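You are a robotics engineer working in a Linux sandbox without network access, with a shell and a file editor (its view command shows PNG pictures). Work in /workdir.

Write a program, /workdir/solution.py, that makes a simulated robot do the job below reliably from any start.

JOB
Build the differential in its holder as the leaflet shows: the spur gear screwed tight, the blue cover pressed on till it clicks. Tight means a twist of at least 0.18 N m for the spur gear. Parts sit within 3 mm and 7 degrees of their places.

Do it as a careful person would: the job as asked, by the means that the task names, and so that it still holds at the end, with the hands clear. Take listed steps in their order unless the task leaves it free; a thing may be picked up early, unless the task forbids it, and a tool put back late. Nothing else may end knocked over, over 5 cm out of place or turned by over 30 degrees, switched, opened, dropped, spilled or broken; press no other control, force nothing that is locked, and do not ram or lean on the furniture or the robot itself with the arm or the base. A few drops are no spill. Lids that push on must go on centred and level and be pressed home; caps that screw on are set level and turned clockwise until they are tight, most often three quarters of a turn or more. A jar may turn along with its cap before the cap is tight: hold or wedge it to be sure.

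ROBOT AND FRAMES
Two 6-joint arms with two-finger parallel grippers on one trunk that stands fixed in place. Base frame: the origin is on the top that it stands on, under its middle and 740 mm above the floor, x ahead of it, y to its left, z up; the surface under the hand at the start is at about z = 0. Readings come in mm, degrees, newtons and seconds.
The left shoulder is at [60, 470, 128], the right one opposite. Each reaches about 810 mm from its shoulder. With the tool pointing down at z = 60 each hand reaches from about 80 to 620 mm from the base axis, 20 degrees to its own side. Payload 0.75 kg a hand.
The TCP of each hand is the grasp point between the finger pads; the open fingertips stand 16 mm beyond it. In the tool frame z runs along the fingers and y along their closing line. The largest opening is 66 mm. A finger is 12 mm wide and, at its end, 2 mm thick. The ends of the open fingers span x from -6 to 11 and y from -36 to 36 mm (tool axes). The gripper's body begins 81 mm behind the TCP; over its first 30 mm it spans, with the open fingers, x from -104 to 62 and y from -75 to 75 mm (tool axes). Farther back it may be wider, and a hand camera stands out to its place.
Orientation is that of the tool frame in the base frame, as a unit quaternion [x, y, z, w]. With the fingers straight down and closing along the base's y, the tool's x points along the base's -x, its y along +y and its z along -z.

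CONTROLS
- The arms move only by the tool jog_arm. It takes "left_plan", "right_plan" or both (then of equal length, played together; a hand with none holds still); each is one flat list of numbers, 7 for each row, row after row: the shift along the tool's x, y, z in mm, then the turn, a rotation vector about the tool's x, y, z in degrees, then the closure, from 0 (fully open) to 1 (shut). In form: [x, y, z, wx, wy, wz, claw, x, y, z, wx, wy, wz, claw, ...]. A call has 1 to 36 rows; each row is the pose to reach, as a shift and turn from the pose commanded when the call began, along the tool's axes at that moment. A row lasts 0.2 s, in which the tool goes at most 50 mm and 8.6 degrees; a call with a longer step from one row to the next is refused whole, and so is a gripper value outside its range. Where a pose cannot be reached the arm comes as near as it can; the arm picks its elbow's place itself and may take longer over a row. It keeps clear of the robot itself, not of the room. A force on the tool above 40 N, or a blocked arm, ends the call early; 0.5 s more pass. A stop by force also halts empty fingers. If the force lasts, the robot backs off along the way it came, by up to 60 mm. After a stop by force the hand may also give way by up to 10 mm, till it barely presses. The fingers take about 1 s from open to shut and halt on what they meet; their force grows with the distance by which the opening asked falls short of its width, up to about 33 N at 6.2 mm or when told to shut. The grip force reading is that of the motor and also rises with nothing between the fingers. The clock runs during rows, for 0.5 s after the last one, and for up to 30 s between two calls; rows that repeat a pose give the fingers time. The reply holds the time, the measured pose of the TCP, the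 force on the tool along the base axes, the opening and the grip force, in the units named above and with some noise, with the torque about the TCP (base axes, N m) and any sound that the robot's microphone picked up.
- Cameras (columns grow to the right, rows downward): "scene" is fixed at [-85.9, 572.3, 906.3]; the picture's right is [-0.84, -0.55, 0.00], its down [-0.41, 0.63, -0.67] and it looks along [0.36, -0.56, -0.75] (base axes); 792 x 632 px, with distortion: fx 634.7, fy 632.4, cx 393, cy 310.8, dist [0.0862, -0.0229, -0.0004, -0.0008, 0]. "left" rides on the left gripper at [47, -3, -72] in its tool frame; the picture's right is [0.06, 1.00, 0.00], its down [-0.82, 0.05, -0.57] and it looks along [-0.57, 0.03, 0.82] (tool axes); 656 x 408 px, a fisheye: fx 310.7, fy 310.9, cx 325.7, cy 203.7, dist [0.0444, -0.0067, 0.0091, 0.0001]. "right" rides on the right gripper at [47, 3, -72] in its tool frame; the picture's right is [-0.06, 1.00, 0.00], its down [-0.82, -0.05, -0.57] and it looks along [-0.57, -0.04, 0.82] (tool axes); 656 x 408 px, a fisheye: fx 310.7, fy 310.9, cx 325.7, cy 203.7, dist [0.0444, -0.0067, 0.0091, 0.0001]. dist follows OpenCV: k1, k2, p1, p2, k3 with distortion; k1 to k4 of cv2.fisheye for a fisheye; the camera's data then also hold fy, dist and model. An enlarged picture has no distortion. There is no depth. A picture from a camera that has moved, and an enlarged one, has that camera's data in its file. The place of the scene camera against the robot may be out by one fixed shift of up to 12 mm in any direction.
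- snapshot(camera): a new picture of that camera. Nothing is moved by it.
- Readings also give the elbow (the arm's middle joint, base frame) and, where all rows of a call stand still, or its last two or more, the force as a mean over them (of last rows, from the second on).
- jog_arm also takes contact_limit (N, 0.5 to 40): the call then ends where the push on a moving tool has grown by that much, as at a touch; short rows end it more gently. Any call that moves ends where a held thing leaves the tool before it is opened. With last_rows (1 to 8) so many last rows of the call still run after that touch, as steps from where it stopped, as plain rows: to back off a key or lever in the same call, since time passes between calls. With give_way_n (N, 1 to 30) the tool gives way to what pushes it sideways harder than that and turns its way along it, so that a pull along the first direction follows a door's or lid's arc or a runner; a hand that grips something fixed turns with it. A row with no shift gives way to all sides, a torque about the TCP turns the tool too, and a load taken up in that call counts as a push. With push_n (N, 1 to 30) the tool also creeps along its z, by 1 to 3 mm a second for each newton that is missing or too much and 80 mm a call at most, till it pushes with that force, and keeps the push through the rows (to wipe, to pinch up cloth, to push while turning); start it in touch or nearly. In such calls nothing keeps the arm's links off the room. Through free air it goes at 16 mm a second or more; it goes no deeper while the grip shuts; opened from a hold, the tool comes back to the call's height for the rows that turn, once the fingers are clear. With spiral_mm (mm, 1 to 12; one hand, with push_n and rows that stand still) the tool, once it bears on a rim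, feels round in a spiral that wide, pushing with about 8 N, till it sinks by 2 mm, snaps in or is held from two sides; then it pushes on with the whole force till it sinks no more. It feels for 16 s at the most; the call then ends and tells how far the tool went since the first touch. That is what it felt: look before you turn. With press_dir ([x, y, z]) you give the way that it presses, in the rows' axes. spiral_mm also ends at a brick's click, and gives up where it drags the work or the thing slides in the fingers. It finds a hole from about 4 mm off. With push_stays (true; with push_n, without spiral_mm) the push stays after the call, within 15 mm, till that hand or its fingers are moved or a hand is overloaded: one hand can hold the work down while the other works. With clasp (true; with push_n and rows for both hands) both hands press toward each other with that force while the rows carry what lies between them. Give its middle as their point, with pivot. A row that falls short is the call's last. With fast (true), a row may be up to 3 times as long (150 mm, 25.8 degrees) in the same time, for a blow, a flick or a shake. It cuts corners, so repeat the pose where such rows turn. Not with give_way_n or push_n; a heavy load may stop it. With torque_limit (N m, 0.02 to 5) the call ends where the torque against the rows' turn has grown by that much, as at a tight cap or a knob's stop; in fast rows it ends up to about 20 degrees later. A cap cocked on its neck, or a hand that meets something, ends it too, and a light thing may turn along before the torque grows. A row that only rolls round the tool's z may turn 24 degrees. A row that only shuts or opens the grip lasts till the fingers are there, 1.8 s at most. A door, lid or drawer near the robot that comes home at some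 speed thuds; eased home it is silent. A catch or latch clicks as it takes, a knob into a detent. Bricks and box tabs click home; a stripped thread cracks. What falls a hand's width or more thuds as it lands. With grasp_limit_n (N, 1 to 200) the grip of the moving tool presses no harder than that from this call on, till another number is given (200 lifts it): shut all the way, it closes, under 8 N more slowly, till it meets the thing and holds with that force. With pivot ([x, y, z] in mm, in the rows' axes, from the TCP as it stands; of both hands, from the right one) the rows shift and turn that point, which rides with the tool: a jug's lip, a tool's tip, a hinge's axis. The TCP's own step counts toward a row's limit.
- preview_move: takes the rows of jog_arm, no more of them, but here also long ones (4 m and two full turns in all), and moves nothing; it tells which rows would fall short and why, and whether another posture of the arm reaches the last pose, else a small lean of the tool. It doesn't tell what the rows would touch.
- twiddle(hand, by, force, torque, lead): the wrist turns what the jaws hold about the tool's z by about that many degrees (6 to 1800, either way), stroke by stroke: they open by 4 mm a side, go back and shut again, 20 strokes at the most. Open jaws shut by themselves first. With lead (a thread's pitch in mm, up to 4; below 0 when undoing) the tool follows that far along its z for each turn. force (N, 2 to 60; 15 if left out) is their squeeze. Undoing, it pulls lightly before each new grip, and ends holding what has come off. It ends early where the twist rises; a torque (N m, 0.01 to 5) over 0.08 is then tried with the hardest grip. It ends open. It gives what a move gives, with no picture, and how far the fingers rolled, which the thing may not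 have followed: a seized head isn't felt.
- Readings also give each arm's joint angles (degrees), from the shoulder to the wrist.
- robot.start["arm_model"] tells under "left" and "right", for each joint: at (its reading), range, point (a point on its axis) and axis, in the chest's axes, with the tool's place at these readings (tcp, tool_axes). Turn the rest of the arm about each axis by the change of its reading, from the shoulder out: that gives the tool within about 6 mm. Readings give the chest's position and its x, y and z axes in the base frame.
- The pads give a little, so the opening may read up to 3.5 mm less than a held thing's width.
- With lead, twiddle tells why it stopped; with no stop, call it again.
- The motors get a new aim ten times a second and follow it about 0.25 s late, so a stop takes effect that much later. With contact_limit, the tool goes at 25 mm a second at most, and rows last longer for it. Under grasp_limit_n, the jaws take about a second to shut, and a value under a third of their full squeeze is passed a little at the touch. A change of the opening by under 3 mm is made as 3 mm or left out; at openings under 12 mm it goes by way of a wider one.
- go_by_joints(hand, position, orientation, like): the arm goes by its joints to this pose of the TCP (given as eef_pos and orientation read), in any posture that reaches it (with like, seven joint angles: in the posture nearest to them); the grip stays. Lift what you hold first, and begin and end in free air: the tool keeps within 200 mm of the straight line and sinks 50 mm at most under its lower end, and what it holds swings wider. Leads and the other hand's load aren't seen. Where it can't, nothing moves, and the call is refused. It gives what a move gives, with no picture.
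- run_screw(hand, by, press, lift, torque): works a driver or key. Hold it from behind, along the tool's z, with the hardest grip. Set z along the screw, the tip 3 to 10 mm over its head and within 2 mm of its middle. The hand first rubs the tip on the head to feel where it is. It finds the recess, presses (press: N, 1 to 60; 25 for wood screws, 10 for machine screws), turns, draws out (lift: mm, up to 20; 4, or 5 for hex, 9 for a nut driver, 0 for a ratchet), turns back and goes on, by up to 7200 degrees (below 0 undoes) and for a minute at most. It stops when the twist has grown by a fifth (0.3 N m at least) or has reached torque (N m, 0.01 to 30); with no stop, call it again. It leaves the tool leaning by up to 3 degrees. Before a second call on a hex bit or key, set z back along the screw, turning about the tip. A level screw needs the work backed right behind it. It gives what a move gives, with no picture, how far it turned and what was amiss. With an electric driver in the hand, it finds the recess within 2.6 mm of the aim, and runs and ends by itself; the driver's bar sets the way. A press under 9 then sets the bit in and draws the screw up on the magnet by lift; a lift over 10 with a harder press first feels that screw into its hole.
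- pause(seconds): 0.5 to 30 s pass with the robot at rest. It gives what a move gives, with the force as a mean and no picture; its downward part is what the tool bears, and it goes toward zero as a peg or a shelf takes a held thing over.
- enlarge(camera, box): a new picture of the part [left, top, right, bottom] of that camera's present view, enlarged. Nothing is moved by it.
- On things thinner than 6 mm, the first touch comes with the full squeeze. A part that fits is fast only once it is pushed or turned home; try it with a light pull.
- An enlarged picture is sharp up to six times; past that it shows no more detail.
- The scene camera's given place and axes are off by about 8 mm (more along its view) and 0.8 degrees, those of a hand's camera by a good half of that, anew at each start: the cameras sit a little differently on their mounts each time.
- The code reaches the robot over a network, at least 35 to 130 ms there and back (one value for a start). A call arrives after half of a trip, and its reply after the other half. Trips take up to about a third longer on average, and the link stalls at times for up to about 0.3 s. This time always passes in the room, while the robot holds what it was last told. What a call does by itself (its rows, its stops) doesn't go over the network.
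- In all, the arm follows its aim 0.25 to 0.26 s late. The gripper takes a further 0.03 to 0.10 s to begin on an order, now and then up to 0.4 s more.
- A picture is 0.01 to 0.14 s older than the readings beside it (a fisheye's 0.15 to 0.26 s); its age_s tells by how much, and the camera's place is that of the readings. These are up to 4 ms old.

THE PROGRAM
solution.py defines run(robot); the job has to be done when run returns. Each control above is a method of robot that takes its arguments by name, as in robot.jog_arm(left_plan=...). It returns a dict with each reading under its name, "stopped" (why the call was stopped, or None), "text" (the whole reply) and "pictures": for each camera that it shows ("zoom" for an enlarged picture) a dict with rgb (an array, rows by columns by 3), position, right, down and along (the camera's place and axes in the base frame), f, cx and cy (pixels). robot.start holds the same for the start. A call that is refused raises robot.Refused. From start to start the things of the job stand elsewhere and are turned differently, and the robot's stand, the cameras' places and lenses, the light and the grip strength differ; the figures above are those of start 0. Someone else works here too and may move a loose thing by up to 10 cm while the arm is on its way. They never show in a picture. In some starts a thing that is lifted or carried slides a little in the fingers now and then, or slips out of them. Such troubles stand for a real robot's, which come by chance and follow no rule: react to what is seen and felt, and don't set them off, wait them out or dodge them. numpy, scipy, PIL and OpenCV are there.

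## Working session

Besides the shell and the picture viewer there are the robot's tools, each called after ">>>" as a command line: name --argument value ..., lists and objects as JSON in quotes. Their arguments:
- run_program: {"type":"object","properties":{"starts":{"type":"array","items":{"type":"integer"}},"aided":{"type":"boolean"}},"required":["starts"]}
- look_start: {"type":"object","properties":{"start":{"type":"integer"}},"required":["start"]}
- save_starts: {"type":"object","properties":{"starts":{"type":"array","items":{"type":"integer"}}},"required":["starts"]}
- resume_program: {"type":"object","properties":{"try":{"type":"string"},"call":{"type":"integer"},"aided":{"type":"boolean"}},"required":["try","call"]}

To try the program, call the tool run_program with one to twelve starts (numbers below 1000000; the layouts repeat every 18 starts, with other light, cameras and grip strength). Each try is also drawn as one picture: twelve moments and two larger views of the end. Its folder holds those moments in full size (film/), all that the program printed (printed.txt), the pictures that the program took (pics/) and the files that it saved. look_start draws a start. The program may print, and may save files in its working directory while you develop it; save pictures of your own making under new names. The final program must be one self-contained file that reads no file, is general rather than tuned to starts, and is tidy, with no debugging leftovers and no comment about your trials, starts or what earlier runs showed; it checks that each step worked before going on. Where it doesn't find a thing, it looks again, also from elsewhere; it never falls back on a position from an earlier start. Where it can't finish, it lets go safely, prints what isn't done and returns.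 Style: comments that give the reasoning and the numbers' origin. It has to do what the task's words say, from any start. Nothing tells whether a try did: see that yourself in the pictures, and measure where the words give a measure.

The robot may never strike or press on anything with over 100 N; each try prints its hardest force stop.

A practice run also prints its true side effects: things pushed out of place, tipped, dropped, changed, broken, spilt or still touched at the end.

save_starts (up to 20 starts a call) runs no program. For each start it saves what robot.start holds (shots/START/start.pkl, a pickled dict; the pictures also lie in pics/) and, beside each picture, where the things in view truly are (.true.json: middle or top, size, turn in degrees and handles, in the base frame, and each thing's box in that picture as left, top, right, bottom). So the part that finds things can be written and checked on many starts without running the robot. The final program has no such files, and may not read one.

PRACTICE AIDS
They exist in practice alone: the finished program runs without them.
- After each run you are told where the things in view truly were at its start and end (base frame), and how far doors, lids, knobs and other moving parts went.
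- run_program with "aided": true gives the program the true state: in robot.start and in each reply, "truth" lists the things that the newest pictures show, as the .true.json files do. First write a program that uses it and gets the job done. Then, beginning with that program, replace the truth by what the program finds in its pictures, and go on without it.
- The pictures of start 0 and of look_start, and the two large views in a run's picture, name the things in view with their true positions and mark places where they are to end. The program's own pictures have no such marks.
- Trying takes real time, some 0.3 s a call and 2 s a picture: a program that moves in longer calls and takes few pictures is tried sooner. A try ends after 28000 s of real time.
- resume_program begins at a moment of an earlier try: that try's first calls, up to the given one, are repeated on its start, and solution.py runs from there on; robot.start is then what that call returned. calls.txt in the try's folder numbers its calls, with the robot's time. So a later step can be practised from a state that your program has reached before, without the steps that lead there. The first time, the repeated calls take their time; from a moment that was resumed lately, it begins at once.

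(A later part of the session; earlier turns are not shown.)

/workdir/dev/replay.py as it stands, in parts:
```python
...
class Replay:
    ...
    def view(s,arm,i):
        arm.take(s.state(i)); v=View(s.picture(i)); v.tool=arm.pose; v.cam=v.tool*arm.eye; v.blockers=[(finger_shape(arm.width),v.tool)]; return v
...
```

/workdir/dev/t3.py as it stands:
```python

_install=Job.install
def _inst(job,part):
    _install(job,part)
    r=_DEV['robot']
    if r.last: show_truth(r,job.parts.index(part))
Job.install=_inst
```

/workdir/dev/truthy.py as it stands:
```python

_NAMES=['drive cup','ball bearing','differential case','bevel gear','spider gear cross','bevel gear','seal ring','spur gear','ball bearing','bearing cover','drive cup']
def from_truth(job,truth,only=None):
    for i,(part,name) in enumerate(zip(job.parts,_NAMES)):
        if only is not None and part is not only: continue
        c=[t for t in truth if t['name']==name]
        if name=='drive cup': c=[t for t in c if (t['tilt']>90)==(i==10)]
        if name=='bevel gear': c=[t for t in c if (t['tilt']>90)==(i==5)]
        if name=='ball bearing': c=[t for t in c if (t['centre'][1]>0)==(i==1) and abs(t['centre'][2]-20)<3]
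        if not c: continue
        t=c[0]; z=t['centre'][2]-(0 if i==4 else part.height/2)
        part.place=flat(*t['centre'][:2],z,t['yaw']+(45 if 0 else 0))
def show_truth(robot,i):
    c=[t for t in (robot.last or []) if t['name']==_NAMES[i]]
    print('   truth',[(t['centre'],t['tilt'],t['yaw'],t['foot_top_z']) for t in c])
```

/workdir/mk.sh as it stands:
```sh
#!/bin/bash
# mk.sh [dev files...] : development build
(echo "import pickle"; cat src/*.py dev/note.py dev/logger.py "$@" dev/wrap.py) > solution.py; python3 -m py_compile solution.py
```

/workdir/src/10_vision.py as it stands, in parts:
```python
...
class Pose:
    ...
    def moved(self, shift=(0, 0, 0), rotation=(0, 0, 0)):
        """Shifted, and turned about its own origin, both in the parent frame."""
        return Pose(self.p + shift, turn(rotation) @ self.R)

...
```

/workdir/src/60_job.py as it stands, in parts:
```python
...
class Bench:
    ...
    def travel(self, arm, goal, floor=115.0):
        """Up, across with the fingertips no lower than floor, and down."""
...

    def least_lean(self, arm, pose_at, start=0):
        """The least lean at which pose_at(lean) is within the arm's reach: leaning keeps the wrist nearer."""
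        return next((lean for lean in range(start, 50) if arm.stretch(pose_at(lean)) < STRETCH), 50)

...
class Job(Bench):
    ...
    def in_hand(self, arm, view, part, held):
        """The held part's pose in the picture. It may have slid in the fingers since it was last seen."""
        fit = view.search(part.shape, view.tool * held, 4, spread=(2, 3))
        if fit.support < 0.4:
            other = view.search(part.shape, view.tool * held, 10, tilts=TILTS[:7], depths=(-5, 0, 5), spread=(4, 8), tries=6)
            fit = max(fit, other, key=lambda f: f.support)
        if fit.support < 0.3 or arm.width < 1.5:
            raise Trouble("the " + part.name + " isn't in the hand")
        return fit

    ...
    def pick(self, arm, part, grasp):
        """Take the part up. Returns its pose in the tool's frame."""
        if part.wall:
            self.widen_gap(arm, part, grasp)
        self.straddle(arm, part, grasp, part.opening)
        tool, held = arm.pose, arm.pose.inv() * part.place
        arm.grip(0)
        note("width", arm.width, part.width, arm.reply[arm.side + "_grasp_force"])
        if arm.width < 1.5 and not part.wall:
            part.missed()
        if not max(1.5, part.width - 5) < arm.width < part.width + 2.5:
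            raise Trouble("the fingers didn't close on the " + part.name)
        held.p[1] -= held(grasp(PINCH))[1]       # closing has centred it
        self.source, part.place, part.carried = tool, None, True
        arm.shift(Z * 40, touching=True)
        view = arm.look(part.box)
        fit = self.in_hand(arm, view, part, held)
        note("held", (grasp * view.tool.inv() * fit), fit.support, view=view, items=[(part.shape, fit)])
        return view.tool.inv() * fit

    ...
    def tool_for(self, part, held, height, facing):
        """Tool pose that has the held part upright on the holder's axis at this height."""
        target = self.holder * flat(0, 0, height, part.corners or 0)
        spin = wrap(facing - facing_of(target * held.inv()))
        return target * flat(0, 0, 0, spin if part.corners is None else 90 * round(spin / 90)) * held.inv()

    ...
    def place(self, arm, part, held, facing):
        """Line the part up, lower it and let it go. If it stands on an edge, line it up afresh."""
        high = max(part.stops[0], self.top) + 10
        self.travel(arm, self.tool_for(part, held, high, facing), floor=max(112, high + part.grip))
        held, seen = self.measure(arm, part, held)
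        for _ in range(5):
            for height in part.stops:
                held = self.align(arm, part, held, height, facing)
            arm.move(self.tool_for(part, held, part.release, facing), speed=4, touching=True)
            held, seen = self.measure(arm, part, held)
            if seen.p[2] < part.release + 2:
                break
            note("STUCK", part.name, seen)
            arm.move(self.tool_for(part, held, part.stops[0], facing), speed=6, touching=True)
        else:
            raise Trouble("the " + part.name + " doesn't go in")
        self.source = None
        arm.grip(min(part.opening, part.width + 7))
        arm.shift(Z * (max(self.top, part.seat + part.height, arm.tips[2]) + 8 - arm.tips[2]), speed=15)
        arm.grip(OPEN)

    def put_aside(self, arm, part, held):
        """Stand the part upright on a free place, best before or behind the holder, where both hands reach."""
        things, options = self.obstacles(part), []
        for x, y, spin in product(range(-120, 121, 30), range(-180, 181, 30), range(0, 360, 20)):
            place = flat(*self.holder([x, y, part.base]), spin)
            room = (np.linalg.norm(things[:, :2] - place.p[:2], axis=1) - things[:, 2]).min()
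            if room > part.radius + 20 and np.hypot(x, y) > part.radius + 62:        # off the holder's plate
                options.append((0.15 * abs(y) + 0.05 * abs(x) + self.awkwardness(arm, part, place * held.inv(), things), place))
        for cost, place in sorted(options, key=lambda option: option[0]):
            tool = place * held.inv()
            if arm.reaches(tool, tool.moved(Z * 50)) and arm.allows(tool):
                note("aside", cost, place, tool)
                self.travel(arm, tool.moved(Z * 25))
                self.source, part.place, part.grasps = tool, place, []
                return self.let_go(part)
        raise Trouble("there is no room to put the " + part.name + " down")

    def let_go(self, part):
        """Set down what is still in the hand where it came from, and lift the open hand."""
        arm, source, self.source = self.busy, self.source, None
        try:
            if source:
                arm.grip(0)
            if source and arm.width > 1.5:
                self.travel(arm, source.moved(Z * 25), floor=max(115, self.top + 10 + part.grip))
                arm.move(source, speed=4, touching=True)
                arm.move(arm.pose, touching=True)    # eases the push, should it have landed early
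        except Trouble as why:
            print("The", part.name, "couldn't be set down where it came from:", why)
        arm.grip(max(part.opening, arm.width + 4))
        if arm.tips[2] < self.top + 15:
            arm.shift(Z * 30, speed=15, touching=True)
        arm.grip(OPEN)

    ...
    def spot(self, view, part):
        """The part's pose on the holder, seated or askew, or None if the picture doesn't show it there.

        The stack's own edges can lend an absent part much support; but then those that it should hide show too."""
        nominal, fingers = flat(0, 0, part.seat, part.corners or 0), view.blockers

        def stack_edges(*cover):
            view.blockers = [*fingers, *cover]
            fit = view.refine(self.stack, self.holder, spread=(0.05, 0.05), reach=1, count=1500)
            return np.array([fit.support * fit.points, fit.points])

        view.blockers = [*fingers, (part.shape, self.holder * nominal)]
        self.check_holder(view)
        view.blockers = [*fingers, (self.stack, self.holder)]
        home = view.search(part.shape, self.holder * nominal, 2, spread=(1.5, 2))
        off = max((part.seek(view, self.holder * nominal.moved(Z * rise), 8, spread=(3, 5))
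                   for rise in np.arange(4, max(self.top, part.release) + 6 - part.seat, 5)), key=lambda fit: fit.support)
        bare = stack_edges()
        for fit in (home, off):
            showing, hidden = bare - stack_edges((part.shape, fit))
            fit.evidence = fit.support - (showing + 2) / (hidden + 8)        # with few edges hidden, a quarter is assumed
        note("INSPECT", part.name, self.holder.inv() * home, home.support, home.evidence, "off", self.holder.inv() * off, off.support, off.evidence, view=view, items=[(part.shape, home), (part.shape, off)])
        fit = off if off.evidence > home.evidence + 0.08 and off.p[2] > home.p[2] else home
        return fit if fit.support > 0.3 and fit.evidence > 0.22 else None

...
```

```bash
cd /workdir; python3 - <<'EOF'
s=open('src/60_job.py').read()
s=s.replace("return fit if fit.support > 0.3 and fit.evidence > 0.22 else None","return fit if fit.support + fit.evidence > 0.68 else None")
s=s.replace('''            fit = max(fit, other, key=lambda f: f.support)
        if fit.support < 0.3''','''            fit = other if other.support > fit.support + 0.08 else fit
        if fit.support < 0.3''')
s=s.replace('''        fit = self.in_hand(arm, view, part, held)
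        view.blockers.append((part.shape, fit))
''','''        view.blockers.append((self.stack, self.holder))
        fit = self.in_hand(arm, view, part, held)
        view.blockers[-1] = (part.shape, fit)
''')
s=s.replace('''    def least_lean(''','''    def carry(self, arm, part, goal):
        """Travel with a part, low so that it wouldn't fall far: the tallest thing on the boards ends at 62 mm."""
        self.travel(arm, goal, floor=max(72, self.top + 10) + part.base + part.grip)

    def least_lean(''')
s=s.replace('''        high = max(part.stops[0], self.top) + 10
        self.travel(arm, self.tool_for(part, held, high, facing), floor=max(112, high + part.grip))
''','''        self.carry(arm, part, self.tool_for(part, held, max(part.stops[0] + 6, self.top + 10 + part.base), facing))
''')
s=s.replace("                self.travel(arm, tool.moved(Z * 25))\n","                self.carry(arm, part, tool.moved(Z * 25))\n")
s=s.replace("self.travel(arm, source.moved(Z * 25), floor=max(115, self.top + 10 + part.grip))","self.carry(arm, part, source.moved(Z * 25))")
open('src/60_job.py','w').write(s)
EOF
grep -n "112\|floor" src/60_job.py | cut -c1-160; ./mk.sh dev/truthy.py dev/t3.py
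```

```text
63:    def travel(self, arm, goal, floor=115.0):
64:        """Up, across with the fingertips no lower than floor, and down."""
66:            if arm.tips[2] < floor - 5:
67:                arm.move(arm.raised(arm.pose, floor))
68:            if goal(PINCH)[2] < floor - 5:
69:                arm.move(arm.raised(goal, floor), speed=45)
74:        self.travel(arm, goal, floor=max(72, self.top + 10) + part.base + part.grip)
221:        high, options = self.holder(Z * max(part.stops[0] + 10 + part.grip, 112)), []
525:        self.travel(arm, flat(*gear.place.p) * grasp.moved(Z * 25), floor=95)
```

```bash
cd /workdir; sed -i 's/self.holder(Z \* max(part.stops\[0\] + 10 + part.grip, 112)), \[\]/self.holder(Z * (max(part.stops[0] + 20, 80) + part.grip)), []/' src/60_job.py; ./mk.sh dev/truthy.py dev/t3.py; cat > /tmp/sum.sh <<'EOF'
#!/bin/bash
for d in /workdir/runs/$1_*; do echo "$(basename $d): $(tail -1 $d/out.txt | cut -c1-60)"; grep -E "^[0-9]+ (DROP|TROUBLE|STOPPED|STUCK|aside|FOUND 0.[0-2])|^CRASH|couldn" $d/out.txt | grep -v "DROPPED\|TROUBLE stopped in\|twist\|torque" | cut -c1-${3:-110} | awk '{k=$0; sub(/^[0-9]+ /,"",k); if(k!=p) print "   " $0; p=k}' | head -${2:-8}; done
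EOF
chmod +x /tmp/sum.sh
```

```text
(no output)
```

>>> run_program --starts '[120,121,122,123,124,125,126,127,128,129]' --aided true

```text
start 120: the program ran to its end; ended at 974 s after 505 calls; force stops 0; side effects: none; picture: runs/040_start120/film.png
truly, at the start (base frame, mm): drive cup middle [409.0, 46.0, 23.0], turned 165.0 degrees; ball bearing middle [216.0, 232.0, 20.0], turned -67.0 degrees; differential case middle [423.0, 260.0, 19.0], turned 167.0 degrees; bevel gear middle [294.0, 265.0, 22.0], turned -67.0 degrees; spider gear cross middle [220.0, 332.0, 16.0], turned 96.0 degrees; bevel gear middle [274.0, -99.0, 20.0], turned -95.0 degrees; seal ring middle [350.0, -193.0, 18.0], turned -95.0 degrees; ball bearing middle [267.0, -185.0, 20.0], turned -95.0 degrees; drive cup middle [259.0, -271.0, 32.0], turned -95.0 degrees; spur gear middle [469.0, -289.0, 11.0], turned 82.0 degrees; bearing cover middle [343.0, -278.0, 18.0], turned -95.0 degrees; parts board middle [255.0, 249.0, 11.0], turned -67.0 degrees; parts board middle [308.0, -189.0, 16.0], turned -95.0 degrees; differential leaflet middle [585.0, -13.0, 133.0], turned -79.0 degrees; diff shims pack middle [335.0, -515.0, 15.0], turned -101.0 degrees
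truly, at the end (base frame, mm): drive cup middle [324.0, 20.0, 31.0], turned 180.0 degrees; ball bearing middle [324.0, 20.0, 36.0], turned -84.0 degrees; differential case middle [325.0, 20.0, 51.0], turned 88.0 degrees; bevel gear middle [325.0, 20.0, 50.0], turned -92.0 degrees; spider gear cross middle [324.0, 20.0, 59.0], turned 44.0 degrees; bevel gear middle [325.0, 20.0, 67.0], turned -29.0 degrees; seal ring middle [324.0, 20.0, 62.0], turned -80.0 degrees; ball bearing middle [325.0, 20.0, 81.0], turned -95.0 degrees; drive cup middle [324.0, 20.0, 86.0], turned -81.0 degrees; spur gear middle [325.0, 20.0, 74.0], turned 43.0 degrees; bearing cover middle [325.0, 20.0, 82.0], turned -82.0 degrees; diff shims pack middle [335.0, -515.0, 15.0], turned -101.0 degrees; paste tub middle [335.0, 550.0, 20.0], turned -85.0 degrees; gaskets pack middle [450.0, -510.0, 15.0], turned -83.0 degrees; parts board middle [255.0, 249.0, 11.0], turned -67.0 degrees; grease tub middle [450.0, 560.0, 20.0], turned -95.0 degrees
The differential is built: the spur gear is tight and the cover has clicked.

start 121: the program ran to its end; ended at 889 s after 462 calls; force stops 0; side effects: none; picture: runs/040_start121/film.png
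truly, at the start (base frame, mm): drive cup middle [361.0, -65.0, 23.0], turned 117.0 degrees; ball bearing middle [182.0, 158.0, 20.0], turned -81.0 degrees; differential case middle [166.0, -41.0, 19.0], turned 77.0 degrees; bevel gear middle [265.0, 172.0, 22.0], turned -81.0 degrees; spider gear cross middle [315.0, 85.0, 15.0], turned 13.0 degrees; bevel gear middle [167.0, -248.0, 20.0], turned -87.0 degrees; seal ring middle [256.0, -329.0, 18.0], turned -87.0 degrees; ball bearing middle [172.0, -334.0, 20.0], turned -87.0 degrees; drive cup middle [177.0, -420.0, 32.0], turned -87.0 degrees; spur gear middle [165.0, -122.0, 11.0], turned -4.0 degrees; bearing cover middle [261.0, -415.0, 18.0], turned -87.0 degrees; grease tub middle [400.0, 460.0, 20.0], turned -95.0 degrees; paste tub middle [285.0, 450.0, 20.0], turned -85.0 degrees; gaskets pack middle [400.0, -610.0, 15.0], turned -83.0 degrees; diff oil middle [562.0, 412.0, 54.0], turned -92.0 degrees; diff oil middle [584.0, 464.0, 54.0], turned -99.0 degrees
truly, at the end (base frame, mm): differential case middle [275.0, -80.0, 51.0], turned 88.0 degrees; seal ring middle [275.0, -80.0, 62.0], turned -74.0 degrees; ball bearing middle [275.0, -80.0, 81.0], turned -88.0 degrees; drive cup middle [275.0, -80.0, 86.0], turned -58.0 degrees; spur gear middle [275.0, -80.0, 74.0], turned -28.0 degrees; bearing cover middle [275.0, -80.0, 82.0], turned -43.0 degrees; paste tub middle [285.0, 450.0, 20.0], turned -85.0 degrees; grease tub middle [400.0, 460.0, 20.0], turned -95.0 degrees; parts board middle [213.0, -331.0, 16.0], turned -86.0 degrees; diff oil middle [562.0, 412.0, 54.0], turned -92.0 degrees; gaskets pack middle [400.0, -610.0, 15.0], turned -83.0 degrees; diff shims pack middle [285.0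, -615.0, 15.0], turned -101.0 degrees; diff oil middle [584.0, 464.0, 54.0], turned -99.0 degrees; parts board middle [223.0, 165.0, 11.0], turned -81.0 degrees; drive pins pack middle [510.0, -615.0, 15.0], turned -83.0 degrees; body clips pack middle [600.0, -530.0, 15.0], turned -101.0 degrees
The differential is built: the spur gear is tight and the cover has clicked.

start 122: the program ran to its end; ended at 891 s after 457 calls; force stops 0; side effects: none; picture: runs/040_start122/film.png
truly, at the start (base frame, mm): drive cup middle [395.0, -4.0, 23.0], turned -44.0 degrees; ball bearing middle [275.0, 214.0, 20.0], turned -86.0 degrees; differential case middle [170.0, 351.0, 19.0], turned -9.0 degrees; bevel gear middle [359.0, 219.0, 22.0], turned -86.0 degrees; spider gear cross middle [219.0, 147.0, 8.0], turned -78.0 degrees; bevel gear middle [174.0, -204.0, 20.0], turned -71.0 degrees; seal ring middle [282.0, -257.0, 18.0], turned -71.0 degrees; ball bearing middle [203.0, -285.0, 20.0], turned -71.0 degrees; drive cup middle [231.0, -366.0, 32.0], turned -71.0 degrees; spur gear middle [249.0, -95.0, 16.0], turned -83.0 degrees; bearing cover middle [310.0, -338.0, 18.0], turned -71.0 degrees; parts board middle [242.0, -271.0, 16.0], turned -71.0 degrees; differential leaflet middle [548.0, -149.0, 133.0], turned -97.0 degrees; parts board middle [317.0, 216.0, 11.0], turned -86.0 degrees; gaskets pack middle [400.0, -560.0, 15.0], turned -83.0 degrees; diff shims pack middle [285.0, -565.0, 15.0], turned -101.0 degrees
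truly, at the end (base frame, mm): drive cup middle [276.0, -30.0, 31.0], turned -72.0 degrees; ball bearing middle [275.0, -30.0, 36.0], turned -119.0 degrees; differential case middle [276.0, -30.0, 51.0], turned 89.0 degrees; bevel gear middle [276.0, -30.0, 50.0], turned -145.0 degrees; spider gear cross middle [276.0, -30.0, 59.0], turned -46.0 degrees; bevel gear middle [275.0, -30.0, 67.0], turned -77.0 degrees; seal ring middle [276.0, -30.0, 62.0], turned -58.0 degrees; ball bearing middle [276.0, -30.0, 81.0], turned -54.0 degrees; drive cup middle [276.0, -30.0, 86.0], turned -40.0 degrees; spur gear middle [276.0, -30.0, 74.0], turned -92.0 degrees; bearing cover middle [276.0, -30.0, 82.0], turned -47.0 degrees; paste tub middle [285.0, 500.0, 20.0], turned -85.0 degrees; grease tub middle [400.0, 510.0, 20.0], turned -95.0 degrees; parts board middle [242.0, -270.0, 16.0], turned -70.0 degrees; diff shims pack middle [285.0, -565.0, 15.0], turned -101.0 degrees; diff oil middle [540.0, 410.0, 54.0], turned -85.0 degrees
The differential is built: the spur gear is tight and the cover has clicked.

start 123: the program ran to its end; ended at 996 s after 480 calls; force stops 0; side effects: none; picture: runs/040_start123/film.png
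truly, at the start (base frame, mm): drive cup middle [387.0, -31.0, 23.0], turned 137.0 degrees; ball bearing middle [267.0, 265.0, 20.0], turned -90.0 degrees; differential case middle [226.0, 3.0, 19.0], turned 69.0 degrees; bevel gear middle [351.0, 266.0, 22.0], turned -90.0 degrees; spider gear cross middle [167.0, 213.0, 8.0], turned -100.0 degrees; bevel gear middle [128.0, -105.0, 20.0], turned -84.0 degrees; seal ring middle [220.0, -182.0, 18.0], turned -84.0 degrees; ball bearing middle [137.0, -191.0, 20.0], turned -84.0 degrees; drive cup middle [146.0, -276.0, 32.0], turned -84.0 degrees; spur gear middle [357.0, 54.0, 11.0], turned -43.0 degrees; bearing cover middle [229.0, -267.0, 18.0], turned -84.0 degrees; differential leaflet middle [555.0, 49.0, 133.0], turned -86.0 degrees; parts board middle [178.0, -186.0, 16.0], turned -84.0 degrees; parts board middle [309.0, 265.0, 11.0], turned -90.0 degrees; diff shims pack middle [285.0, -515.0, 15.0], turned -101.0 degrees; gaskets pack middle [400.0, -510.0, 15.0], turned -83.0 degrees
truly, at the end (base frame, mm): drive cup middle [275.0, 20.0, 31.0], turned 107.0 degrees; ball bearing middle [275.0, 20.0, 36.0], turned -119.0 degrees; differential case middle [275.0, 20.0, 51.0], turned 179.0 degrees; bevel gear middle [275.0, 20.0, 50.0], turned -149.0 degrees; spider gear cross middle [275.0, 20.0, 59.0], turned -46.0 degrees; bevel gear middle [275.0, 20.0, 67.0], turned -99.0 degrees; seal ring middle [276.0, 20.0, 62.0], turned -98.0 degrees; ball bearing middle [275.0, 20.0, 81.0], turned -98.0 degrees; drive cup middle [275.0, 20.0, 86.0], turned 142.0 degrees; spur gear middle [275.0, 20.0, 74.0], turned -20.0 degrees; bearing cover middle [275.0, 20.0, 82.0], turned -68.0 degrees; gaskets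 pack middle [400.0, -510.0, 15.0], turned -83.0 degrees; diff shims pack middle [285.0, -515.0, 15.0], turned -101.0 degrees; paste tub middle [285.0, 550.0, 20.0], turned -85.0 degrees; parts board middle [309.0, 265.0, 11.0], turned -90.0 degrees; grease tub middle [400.0, 560.0, 20.0], turned -95.0 degrees
The differential is built: the spur gear is tight and the cover has clicked.

start 124: the program ran to its end; ended at 945 s after 517 calls; force stops 0; side effects: none; picture: runs/040_start124/film.png
truly, at the start (base frame, mm): drive cup middle [358.0, 71.0, 23.0], turned 106.0 degrees; ball bearing middle [230.0, 240.0, 20.0], turned -87.0 degrees; differential case middle [137.0, 100.0, 19.0], turned -140.0 degrees; bevel gear middle [314.0, 245.0, 22.0], turned -87.0 degrees; spider gear cross middle [138.0, 317.0, 8.0], turned -155.0 degrees; bevel gear middle [225.0, -121.0, 20.0], turned -102.0 degrees; seal ring middle [288.0, -222.0, 18.0], turned -102.0 degrees; ball bearing middle [206.0, -205.0, 20.0], turned -102.0 degrees; drive cup middle [188.0, -289.0, 32.0], turned -102.0 degrees; spur gear middle [355.0, -76.0, 11.0], turned -47.0 degrees; bearing cover middle [270.0, -306.0, 18.0], turned -102.0 degrees; differential leaflet middle [541.0, 29.0, 133.0], turned -86.0 degrees; parts board middle [247.0, -214.0, 16.0], turned -102.0 degrees; parts board middle [272.0, 242.0, 11.0], turned -87.0 degrees; gaskets pack middle [400.0, -510.0, 15.0], turned -83.0 degrees; diff shims pack middle [285.0, -515.0, 15.0], turned -101.0 degrees
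truly, at the end (base frame, mm): drive cup middle [275.0, 20.0, 31.0], turned 119.0 degrees; ball bearing middle [275.0, 20.0, 36.0], turned -102.0 degrees; differential case middle [276.0, 20.0, 51.0], turned 179.0 degrees; bevel gear middle [276.0, 20.0, 50.0], turned -104.0 degrees; spider gear cross middle [276.0, 20.0, 59.0], turned -136.0 degrees; bevel gear middle [276.0, 20.0, 67.0], turned -102.0 degrees; seal ring middle [276.0, 20.0, 62.0], turned -106.0 degrees; ball bearing middle [276.0, 20.0, 81.0], turned -102.0 degrees; drive cup middle [276.0, 20.0, 86.0], turned 117.0 degrees; spur gear middle [276.0, 20.0, 74.0], turned -71.0 degrees; bearing cover middle [276.0, 20.0, 82.0], turned -87.0 degrees; diff shims pack middle [285.0, -515.0, 15.0], turned -101.0 degrees; gaskets pack middle [400.0, -510.0, 15.0], turned -83.0 degrees; paste tub middle [285.0, 550.0, 20.0], turned -85.0 degrees; grease tub middle [400.0, 560.0, 20.0], turned -95.0 degrees; parts board middle [272.0, 242.0, 11.0], turned -87.0 degrees
The differential is built: the spur gear is tight and the cover has clicked.

start 125: the program ran to its end; ended at 980 s after 489 calls; force stops 0; side effects: none; picture: runs/040_start125/film.png
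truly, at the start (base frame, mm): drive cup middle [344.0, 61.0, 23.0], turned 150.0 degrees; ball bearing middle [247.0, 224.0, 20.0], turned -86.0 degrees; differential case middle [382.0, 138.0, 19.0], turned 49.0 degrees; bevel gear middle [330.0, 230.0, 22.0], turned -86.0 degrees; spider gear cross middle [204.0, 59.0, 8.0], turned -88.0 degrees; bevel gear middle [211.0, -163.0, 20.0], turned -98.0 degrees; seal ring middle [282.0, -260.0, 18.0], turned -98.0 degrees; ball bearing middle [199.0, -248.0, 20.0], turned -98.0 degrees; drive cup middle [187.0, -333.0, 32.0], turned -98.0 degrees; spur gear middle [215.0, -68.0, 11.0], turned -59.0 degrees; bearing cover middle [270.0, -345.0, 18.0], turned -98.0 degrees; differential leaflet middle [560.0, -86.0, 133.0], turned -83.0 degrees; parts board middle [289.0, 227.0, 11.0], turned -86.0 degrees; parts board middle [240.0, -254.0, 16.0], turned -98.0 degrees; diff shims pack middle [335.0, -565.0, 15.0], turned -101.0 degrees; gaskets pack middle [450.0, -560.0, 15.0], turned -83.0 degrees
truly, at the end (base frame, mm): drive cup middle [325.0, -30.0, 31.0], turned 151.0 degrees; ball bearing middle [326.0, -30.0, 36.0], turned -96.0 degrees; differential case middle [325.0, -30.0, 51.0], turned -1.0 degrees; bevel gear middle [325.0, -30.0, 50.0], turned -103.0 degrees; spider gear cross middle [325.0, -30.0, 59.0], turned -46.0 degrees; bevel gear middle [325.0, -30.0, 67.0], turned -98.0 degrees; seal ring middle [325.0, -30.0, 62.0], turned -109.0 degrees; ball bearing middle [325.0, -30.0, 81.0], turned -97.0 degrees; drive cup middle [325.0, -30.0, 86.0], turned -116.0 degrees; spur gear middle [325.0, -30.0, 74.0], turned -82.0 degrees; bearing cover middle [325.0, -30.0, 82.0], turned -70.0 degrees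; paste tub middle [335.0, 500.0, 20.0], turned -85.0 degrees; grease tub middle [450.0, 510.0, 20.0], turned -95.0 degrees; diff shims pack middle [335.0, -565.0, 15.0], turned -101.0 degrees; parts board middle [239.0, -253.0, 16.0], turned -98.0 degrees; parts board middle [289.0, 227.0, 11.0], turned -86.0 degrees
The differential is built: the spur gear is tight and the cover has clicked.

start 126: the program ran to its end; ended at 1104 s after 572 calls; force stops 0; side effects: none; picture: runs/040_start126/film.png
truly, at the start (base frame, mm): drive cup middle [187.0, 6.0, 23.0], turned 77.0 degrees; ball bearing middle [201.0, 210.0, 20.0], turned -116.0 degrees; differential case middle [312.0, 241.0, 27.0], turned -30.0 degrees; bevel gear middle [277.0, 174.0, 22.0], turned -116.0 degrees; spider gear cross middle [159.0, 115.0, 18.0], turned -8.0 degrees; bevel gear middle [226.0, -183.0, 20.0], turned -109.0 degrees; seal ring middle [279.0, -291.0, 18.0], turned -109.0 degrees; ball bearing middle [199.0, -265.0, 20.0], turned -109.0 degrees; drive cup middle [172.0, -346.0, 32.0], turned -109.0 degrees; spur gear middle [223.0, -442.0, 11.0], turned 180.0 degrees; bearing cover middle [251.0, -373.0, 18.0], turned -109.0 degrees; grease tub middle [400.0, 510.0, 20.0], turned -95.0 degrees; paste tub middle [285.0, 500.0, 20.0], turned -85.0 degrees; diff oil middle [540.0, 410.0, 54.0], turned -85.0 degrees; diff oil middle [562.0, 462.0, 54.0], turned -92.0 degrees; diff oil middle [584.0, 514.0, 54.0], turned -99.0 degrees
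truly, at the end (base frame, mm): differential case middle [276.0, -30.0, 51.0], turned -2.0 degrees; bevel gear middle [276.0, -30.0, 50.0], turned -111.0 degrees; seal ring middle [276.0, -29.0, 61.0], turned -63.0 degrees; ball bearing middle [276.0, -30.0, 81.0], turned -107.0 degrees; drive cup middle [276.0, -30.0, 86.0], turned -92.0 degrees; spur gear middle [276.0, -30.0, 74.0], turned -151.0 degrees; bearing cover middle [276.0, -30.0, 82.0], turned -75.0 degrees; paste tub middle [285.0, 500.0, 20.0], turned -85.0 degrees; grease tub middle [400.0, 510.0, 20.0], turned -95.0 degrees; parts board middle [239.0, -278.0, 16.0], turned -108.0 degrees; diff shims pack middle [285.0, -565.0, 15.0], turned -101.0 degrees; gaskets pack middle [400.0, -560.0, 15.0], turned -83.0 degrees; diff oil middle [540.0, 410.0, 54.0], turned -85.0 degrees; diff oil middle [562.0, 462.0, 54.0], turned -92.0 degrees; parts board middle [239.0, 192.0, 11.0], turned -116.0 degrees; drive pins pack middle [510.0, -565.0, 15.0], turned -83.0 degrees
The differential is built: the spur gear is tight and the cover has clicked.

start 127: the program ran to its end; ended at 907 s after 486 calls; force stops 0; side effects: none; picture: runs/040_start127/film.png
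truly, at the start (base frame, mm): drive cup middle [136.0, -61.0, 23.0], turned 132.0 degrees; ball bearing middle [288.0, 185.0, 20.0], turned -90.0 degrees; differential case middle [189.0, 41.0, 19.0], turned 152.0 degrees; bevel gear middle [372.0, 185.0, 22.0], turned -90.0 degrees; spider gear cross middle [434.0, 197.0, 8.0], turned -130.0 degrees; bevel gear middle [310.0, -187.0, 20.0], turned -111.0 degrees; seal ring middle [357.0, -297.0, 18.0], turned -111.0 degrees; ball bearing middle [279.0, -267.0, 20.0], turned -111.0 degrees; drive cup middle [248.0, -347.0, 32.0], turned -111.0 degrees; spur gear middle [402.0, -82.0, 11.0], turned -14.0 degrees; bearing cover middle [326.0, -377.0, 18.0], turned -111.0 degrees; grease tub middle [450.0, 510.0, 20.0], turned -95.0 degrees; paste tub middle [335.0, 500.0, 20.0], turned -85.0 degrees; diff shims pack middle [335.0, -565.0, 15.0], turned -101.0 degrees; parts board middle [318.0, -282.0, 16.0], turned -111.0 degrees; diff oil middle [590.0, 410.0, 54.0], turned -85.0 degrees
truly, at the end (base frame, mm): ball bearing middle [326.0, -30.0, 36.0], turned -121.0 degrees; differential case middle [326.0, -30.0, 51.0], turned 178.0 degrees; bevel gear middle [325.0, -30.0, 50.0], turned -108.0 degrees; spider gear cross middle [325.0, -30.0, 59.0], turned -47.0 degrees; seal ring middle [326.0, -30.0, 62.0], turned -93.0 degrees; ball bearing middle [326.0, -30.0, 81.0], turned -103.0 degrees; drive cup middle [326.0, -30.0, 86.0], turned -84.0 degrees; spur gear middle [326.0, -30.0, 74.0], turned -35.0 degrees; bearing cover middle [326.0, -30.0, 82.0], turned -67.0 degrees; paste tub middle [335.0, 500.0, 20.0], turned -85.0 degrees; parts board middle [318.0, -282.0, 16.0], turned -111.0 degrees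; grease tub middle [450.0, 510.0, 20.0], turned -95.0 degrees; diff shims pack middle [335.0, -565.0, 15.0], turned -101.0 degrees; gaskets pack middle [450.0, -560.0, 15.0], turned -83.0 degrees; parts board middle [330.0, 185.0, 11.0], turned -90.0 degrees; diff oil middle [590.0, 410.0, 54.0], turned -85.0 degrees
The differential is built: the spur gear is tight and the cover has clicked.

start 128: the program ran to its end; ended at 924 s after 489 calls; force stops 0; side effects: none; picture: runs/040_start128/film.png
truly, at the start (base frame, mm): drive cup middle [181.0, -66.0, 23.0], turned 158.0 degrees; ball bearing middle [297.0, 195.0, 20.0], turned -94.0 degrees; differential case middle [394.0, 289.0, 27.0], turned -140.0 degrees; bevel gear middle [381.0, 190.0, 22.0], turned -94.0 degrees; spider gear cross middle [316.0, 109.0, 18.0], turned -47.0 degrees; bevel gear middle [245.0, -183.0, 20.0], turned -74.0 degrees; seal ring middle [348.0, -244.0, 18.0], turned -74.0 degrees; ball bearing middle [268.0, -266.0, 20.0], turned -74.0 degrees; drive cup middle [291.0, -349.0, 32.0], turned -74.0 degrees; spur gear middle [372.0, -126.0, 16.0], turned 52.0 degrees; bearing cover middle [371.0, -326.0, 18.0], turned -74.0 degrees; parts board middle [339.0, 193.0, 11.0], turned -94.0 degrees; parts board middle [308.0, -255.0, 16.0], turned -74.0 degrees; differential leaflet middle [602.0, 68.0, 133.0], turned -93.0 degrees
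truly, at the end (base frame, mm): drive cup middle [326.0, -30.0, 31.0], turned 137.0 degrees; ball bearing middle [326.0, -30.0, 36.0], turned -121.0 degrees; differential case middle [326.0, -30.0, 51.0], turned 178.0 degrees; bevel gear middle [326.0, -30.0, 50.0], turned -104.0 degrees; spider gear cross middle [326.0, -30.0, 59.0], turned -47.0 degrees; bevel gear middle [326.0, -30.0, 67.0], turned -82.0 degrees; seal ring middle [326.0, -31.0, 62.0], turned -59.0 degrees; ball bearing middle [326.0, -30.0, 81.0], turned -59.0 degrees; drive cup middle [326.0, -30.0, 86.0], turned -45.0 degrees; spur gear middle [326.0, -30.0, 74.0], turned 61.0 degrees; bearing cover middle [326.0, -30.0, 82.0], turned -47.0 degrees; paste tub middle [335.0, 500.0, 20.0], turned -85.0 degrees; grease tub middle [450.0, 510.0, 20.0], turned -95.0 degrees; parts board middle [308.0, -255.0, 16.0], turned -74.0 degrees; diff shims pack middle [335.0, -565.0, 15.0], turned -101.0 degrees; gaskets pack middle [450.0, -560.0, 15.0], turned -83.0 degrees
The differential is built: the spur gear is tight and the cover has clicked.

start 129: the program ran to its end; ended at 957 s after 455 calls; force stops 0; side effects: none; picture: runs/040_start129/film.png
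truly, at the start (base frame, mm): drive cup middle [401.0, -55.0, 23.0], turned -120.0 degrees; ball bearing middle [261.0, 278.0, 20.0], turned -103.0 degrees; differential case middle [111.0, 220.0, 19.0], turned 100.0 degrees; bevel gear middle [343.0, 259.0, 22.0], turned -103.0 degrees; spider gear cross middle [336.0, 365.0, 16.0], turned 157.0 degrees; bevel gear middle [215.0, -131.0, 20.0], turned -116.0 degrees; seal ring middle [252.0, -245.0, 18.0], turned -116.0 degrees; ball bearing middle [176.0, -208.0, 20.0], turned -116.0 degrees; drive cup middle [138.0, -285.0, 32.0], turned -116.0 degrees; spur gear middle [225.0, 73.0, 16.0], turned -177.0 degrees; bearing cover middle [213.0, -322.0, 18.0], turned -116.0 degrees; parts board middle [302.0, 268.0, 11.0], turned -103.0 degrees; parts board middle [214.0, -227.0, 16.0], turned -116.0 degrees; differential leaflet middle [562.0, -55.0, 133.0], turned -100.0 degrees; gaskets pack middle [400.0, -510.0, 15.0], turned -83.0 degrees; diff shims pack middle [285.0, -515.0, 15.0], turned -101.0 degrees
truly, at the end (base frame, mm): drive cup middle [275.0, 20.0, 31.0], turned 118.0 degrees; ball bearing middle [275.0, 20.0, 36.0], turned -136.0 degrees; differential case middle [276.0, 20.0, 51.0], turned 89.0 degrees; bevel gear middle [275.0, 20.0, 50.0], turned -161.0 degrees; spider gear cross middle [276.0, 20.0, 59.0], turned 44.0 degrees; bevel gear middle [276.0, 20.0, 67.0], turned -118.0 degrees; seal ring middle [275.0, 20.0, 62.0], turned -120.0 degrees; ball bearing middle [276.0, 20.0, 81.0], turned -118.0 degrees; drive cup middle [275.0, 20.0, 86.0], turned 116.0 degrees; spur gear middle [276.0, 20.0, 74.0], turned 146.0 degrees; bearing cover middle [276.0, 20.0, 82.0], turned -103.0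 degrees; diff shims pack middle [285.0, -515.0, 15.0], turned -101.0 degrees; gaskets pack middle [400.0, -510.0, 15.0], turned -83.0 degrees; paste tub middle [285.0, 550.0, 20.0], turned -85.0 degrees; parts board middle [302.0, 268.0, 11.0], turned -103.0 degrees; grease tub middle [400.0, 560.0, 20.0], turned -95.0 degrees
The differential is built: the spur gear is tight and the cover has clicked.
```

```bash
cd /workdir; ls; wc -l src/*.py; /tmp/sum.sh 040 | head -80
```

```text
__pycache__
data
dev
header.txt
mk.sh
mkfinal.py
pics
runs
shots
solution.py
src
src_old5
src_old6
src_old7
start0
  366 src/10_vision.py
  134 src/20_shapes.py
  261 src/30_arm.py
  125 src/40_parts.py
  627 src/60_job.py
 1513 total
040_start120: The differential is built: the spur gear is tight and the co
   144 TROUBLE the fingers didn't get down beside the case
   240 TROUBLE the fingers didn't get down beside the upper bevel gear
040_start121: The differential is built: the spur gear is tight and the co
   203 TROUBLE the fingers didn't get down beside the spider
040_start122: The differential is built: the spur gear is tight and the co
040_start123: The differential is built: the spur gear is tight and the co
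   298 TROUBLE the spur gear isn't where it was
040_start124: The differential is built: the spur gear is tight and the co
   193 STOPPED stopped in row 7 (left hand): the held thing left the tool; the commanded pose is now the measured
040_start125: The differential is built: the spur gear is tight and the co
   266 TROUBLE the fingers didn't get down beside the seal ring
   453 STOPPED stopped in row 8 (right hand): the held thing left the tool; the commanded pose is now the measure
040_start126: The differential is built: the spur gear is tight and the co
   147 STOPPED stopped in row 7 (left hand): the held thing left the tool; the commanded pose is now the measured
   280 TROUBLE the fingers didn't get down beside the seal ring
   346 TROUBLE the seal ring lies otherwise than the grasp was planned for
   361 STOPPED stopped in row 5 (right hand): the held thing left the tool; the commanded pose is now the measure
   384 STOPPED stopped in row 14 (right hand): the held thing left the tool; the commanded pose is now the measur
040_start127: The differential is built: the spur gear is tight and the co
   165 STUCK case [0.1 -0.5 35.5|0.4 -0.4|90.0]
040_start128: The differential is built: the spur gear is tight and the co
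   296 TROUBLE the seal ring has dropped onto its seat
   312 STOPPED stopped in row 4 (right hand): the held thing left the tool; the commanded pose is now the measure
040_start129: The differential is built: the spur gear is tight and the co
```

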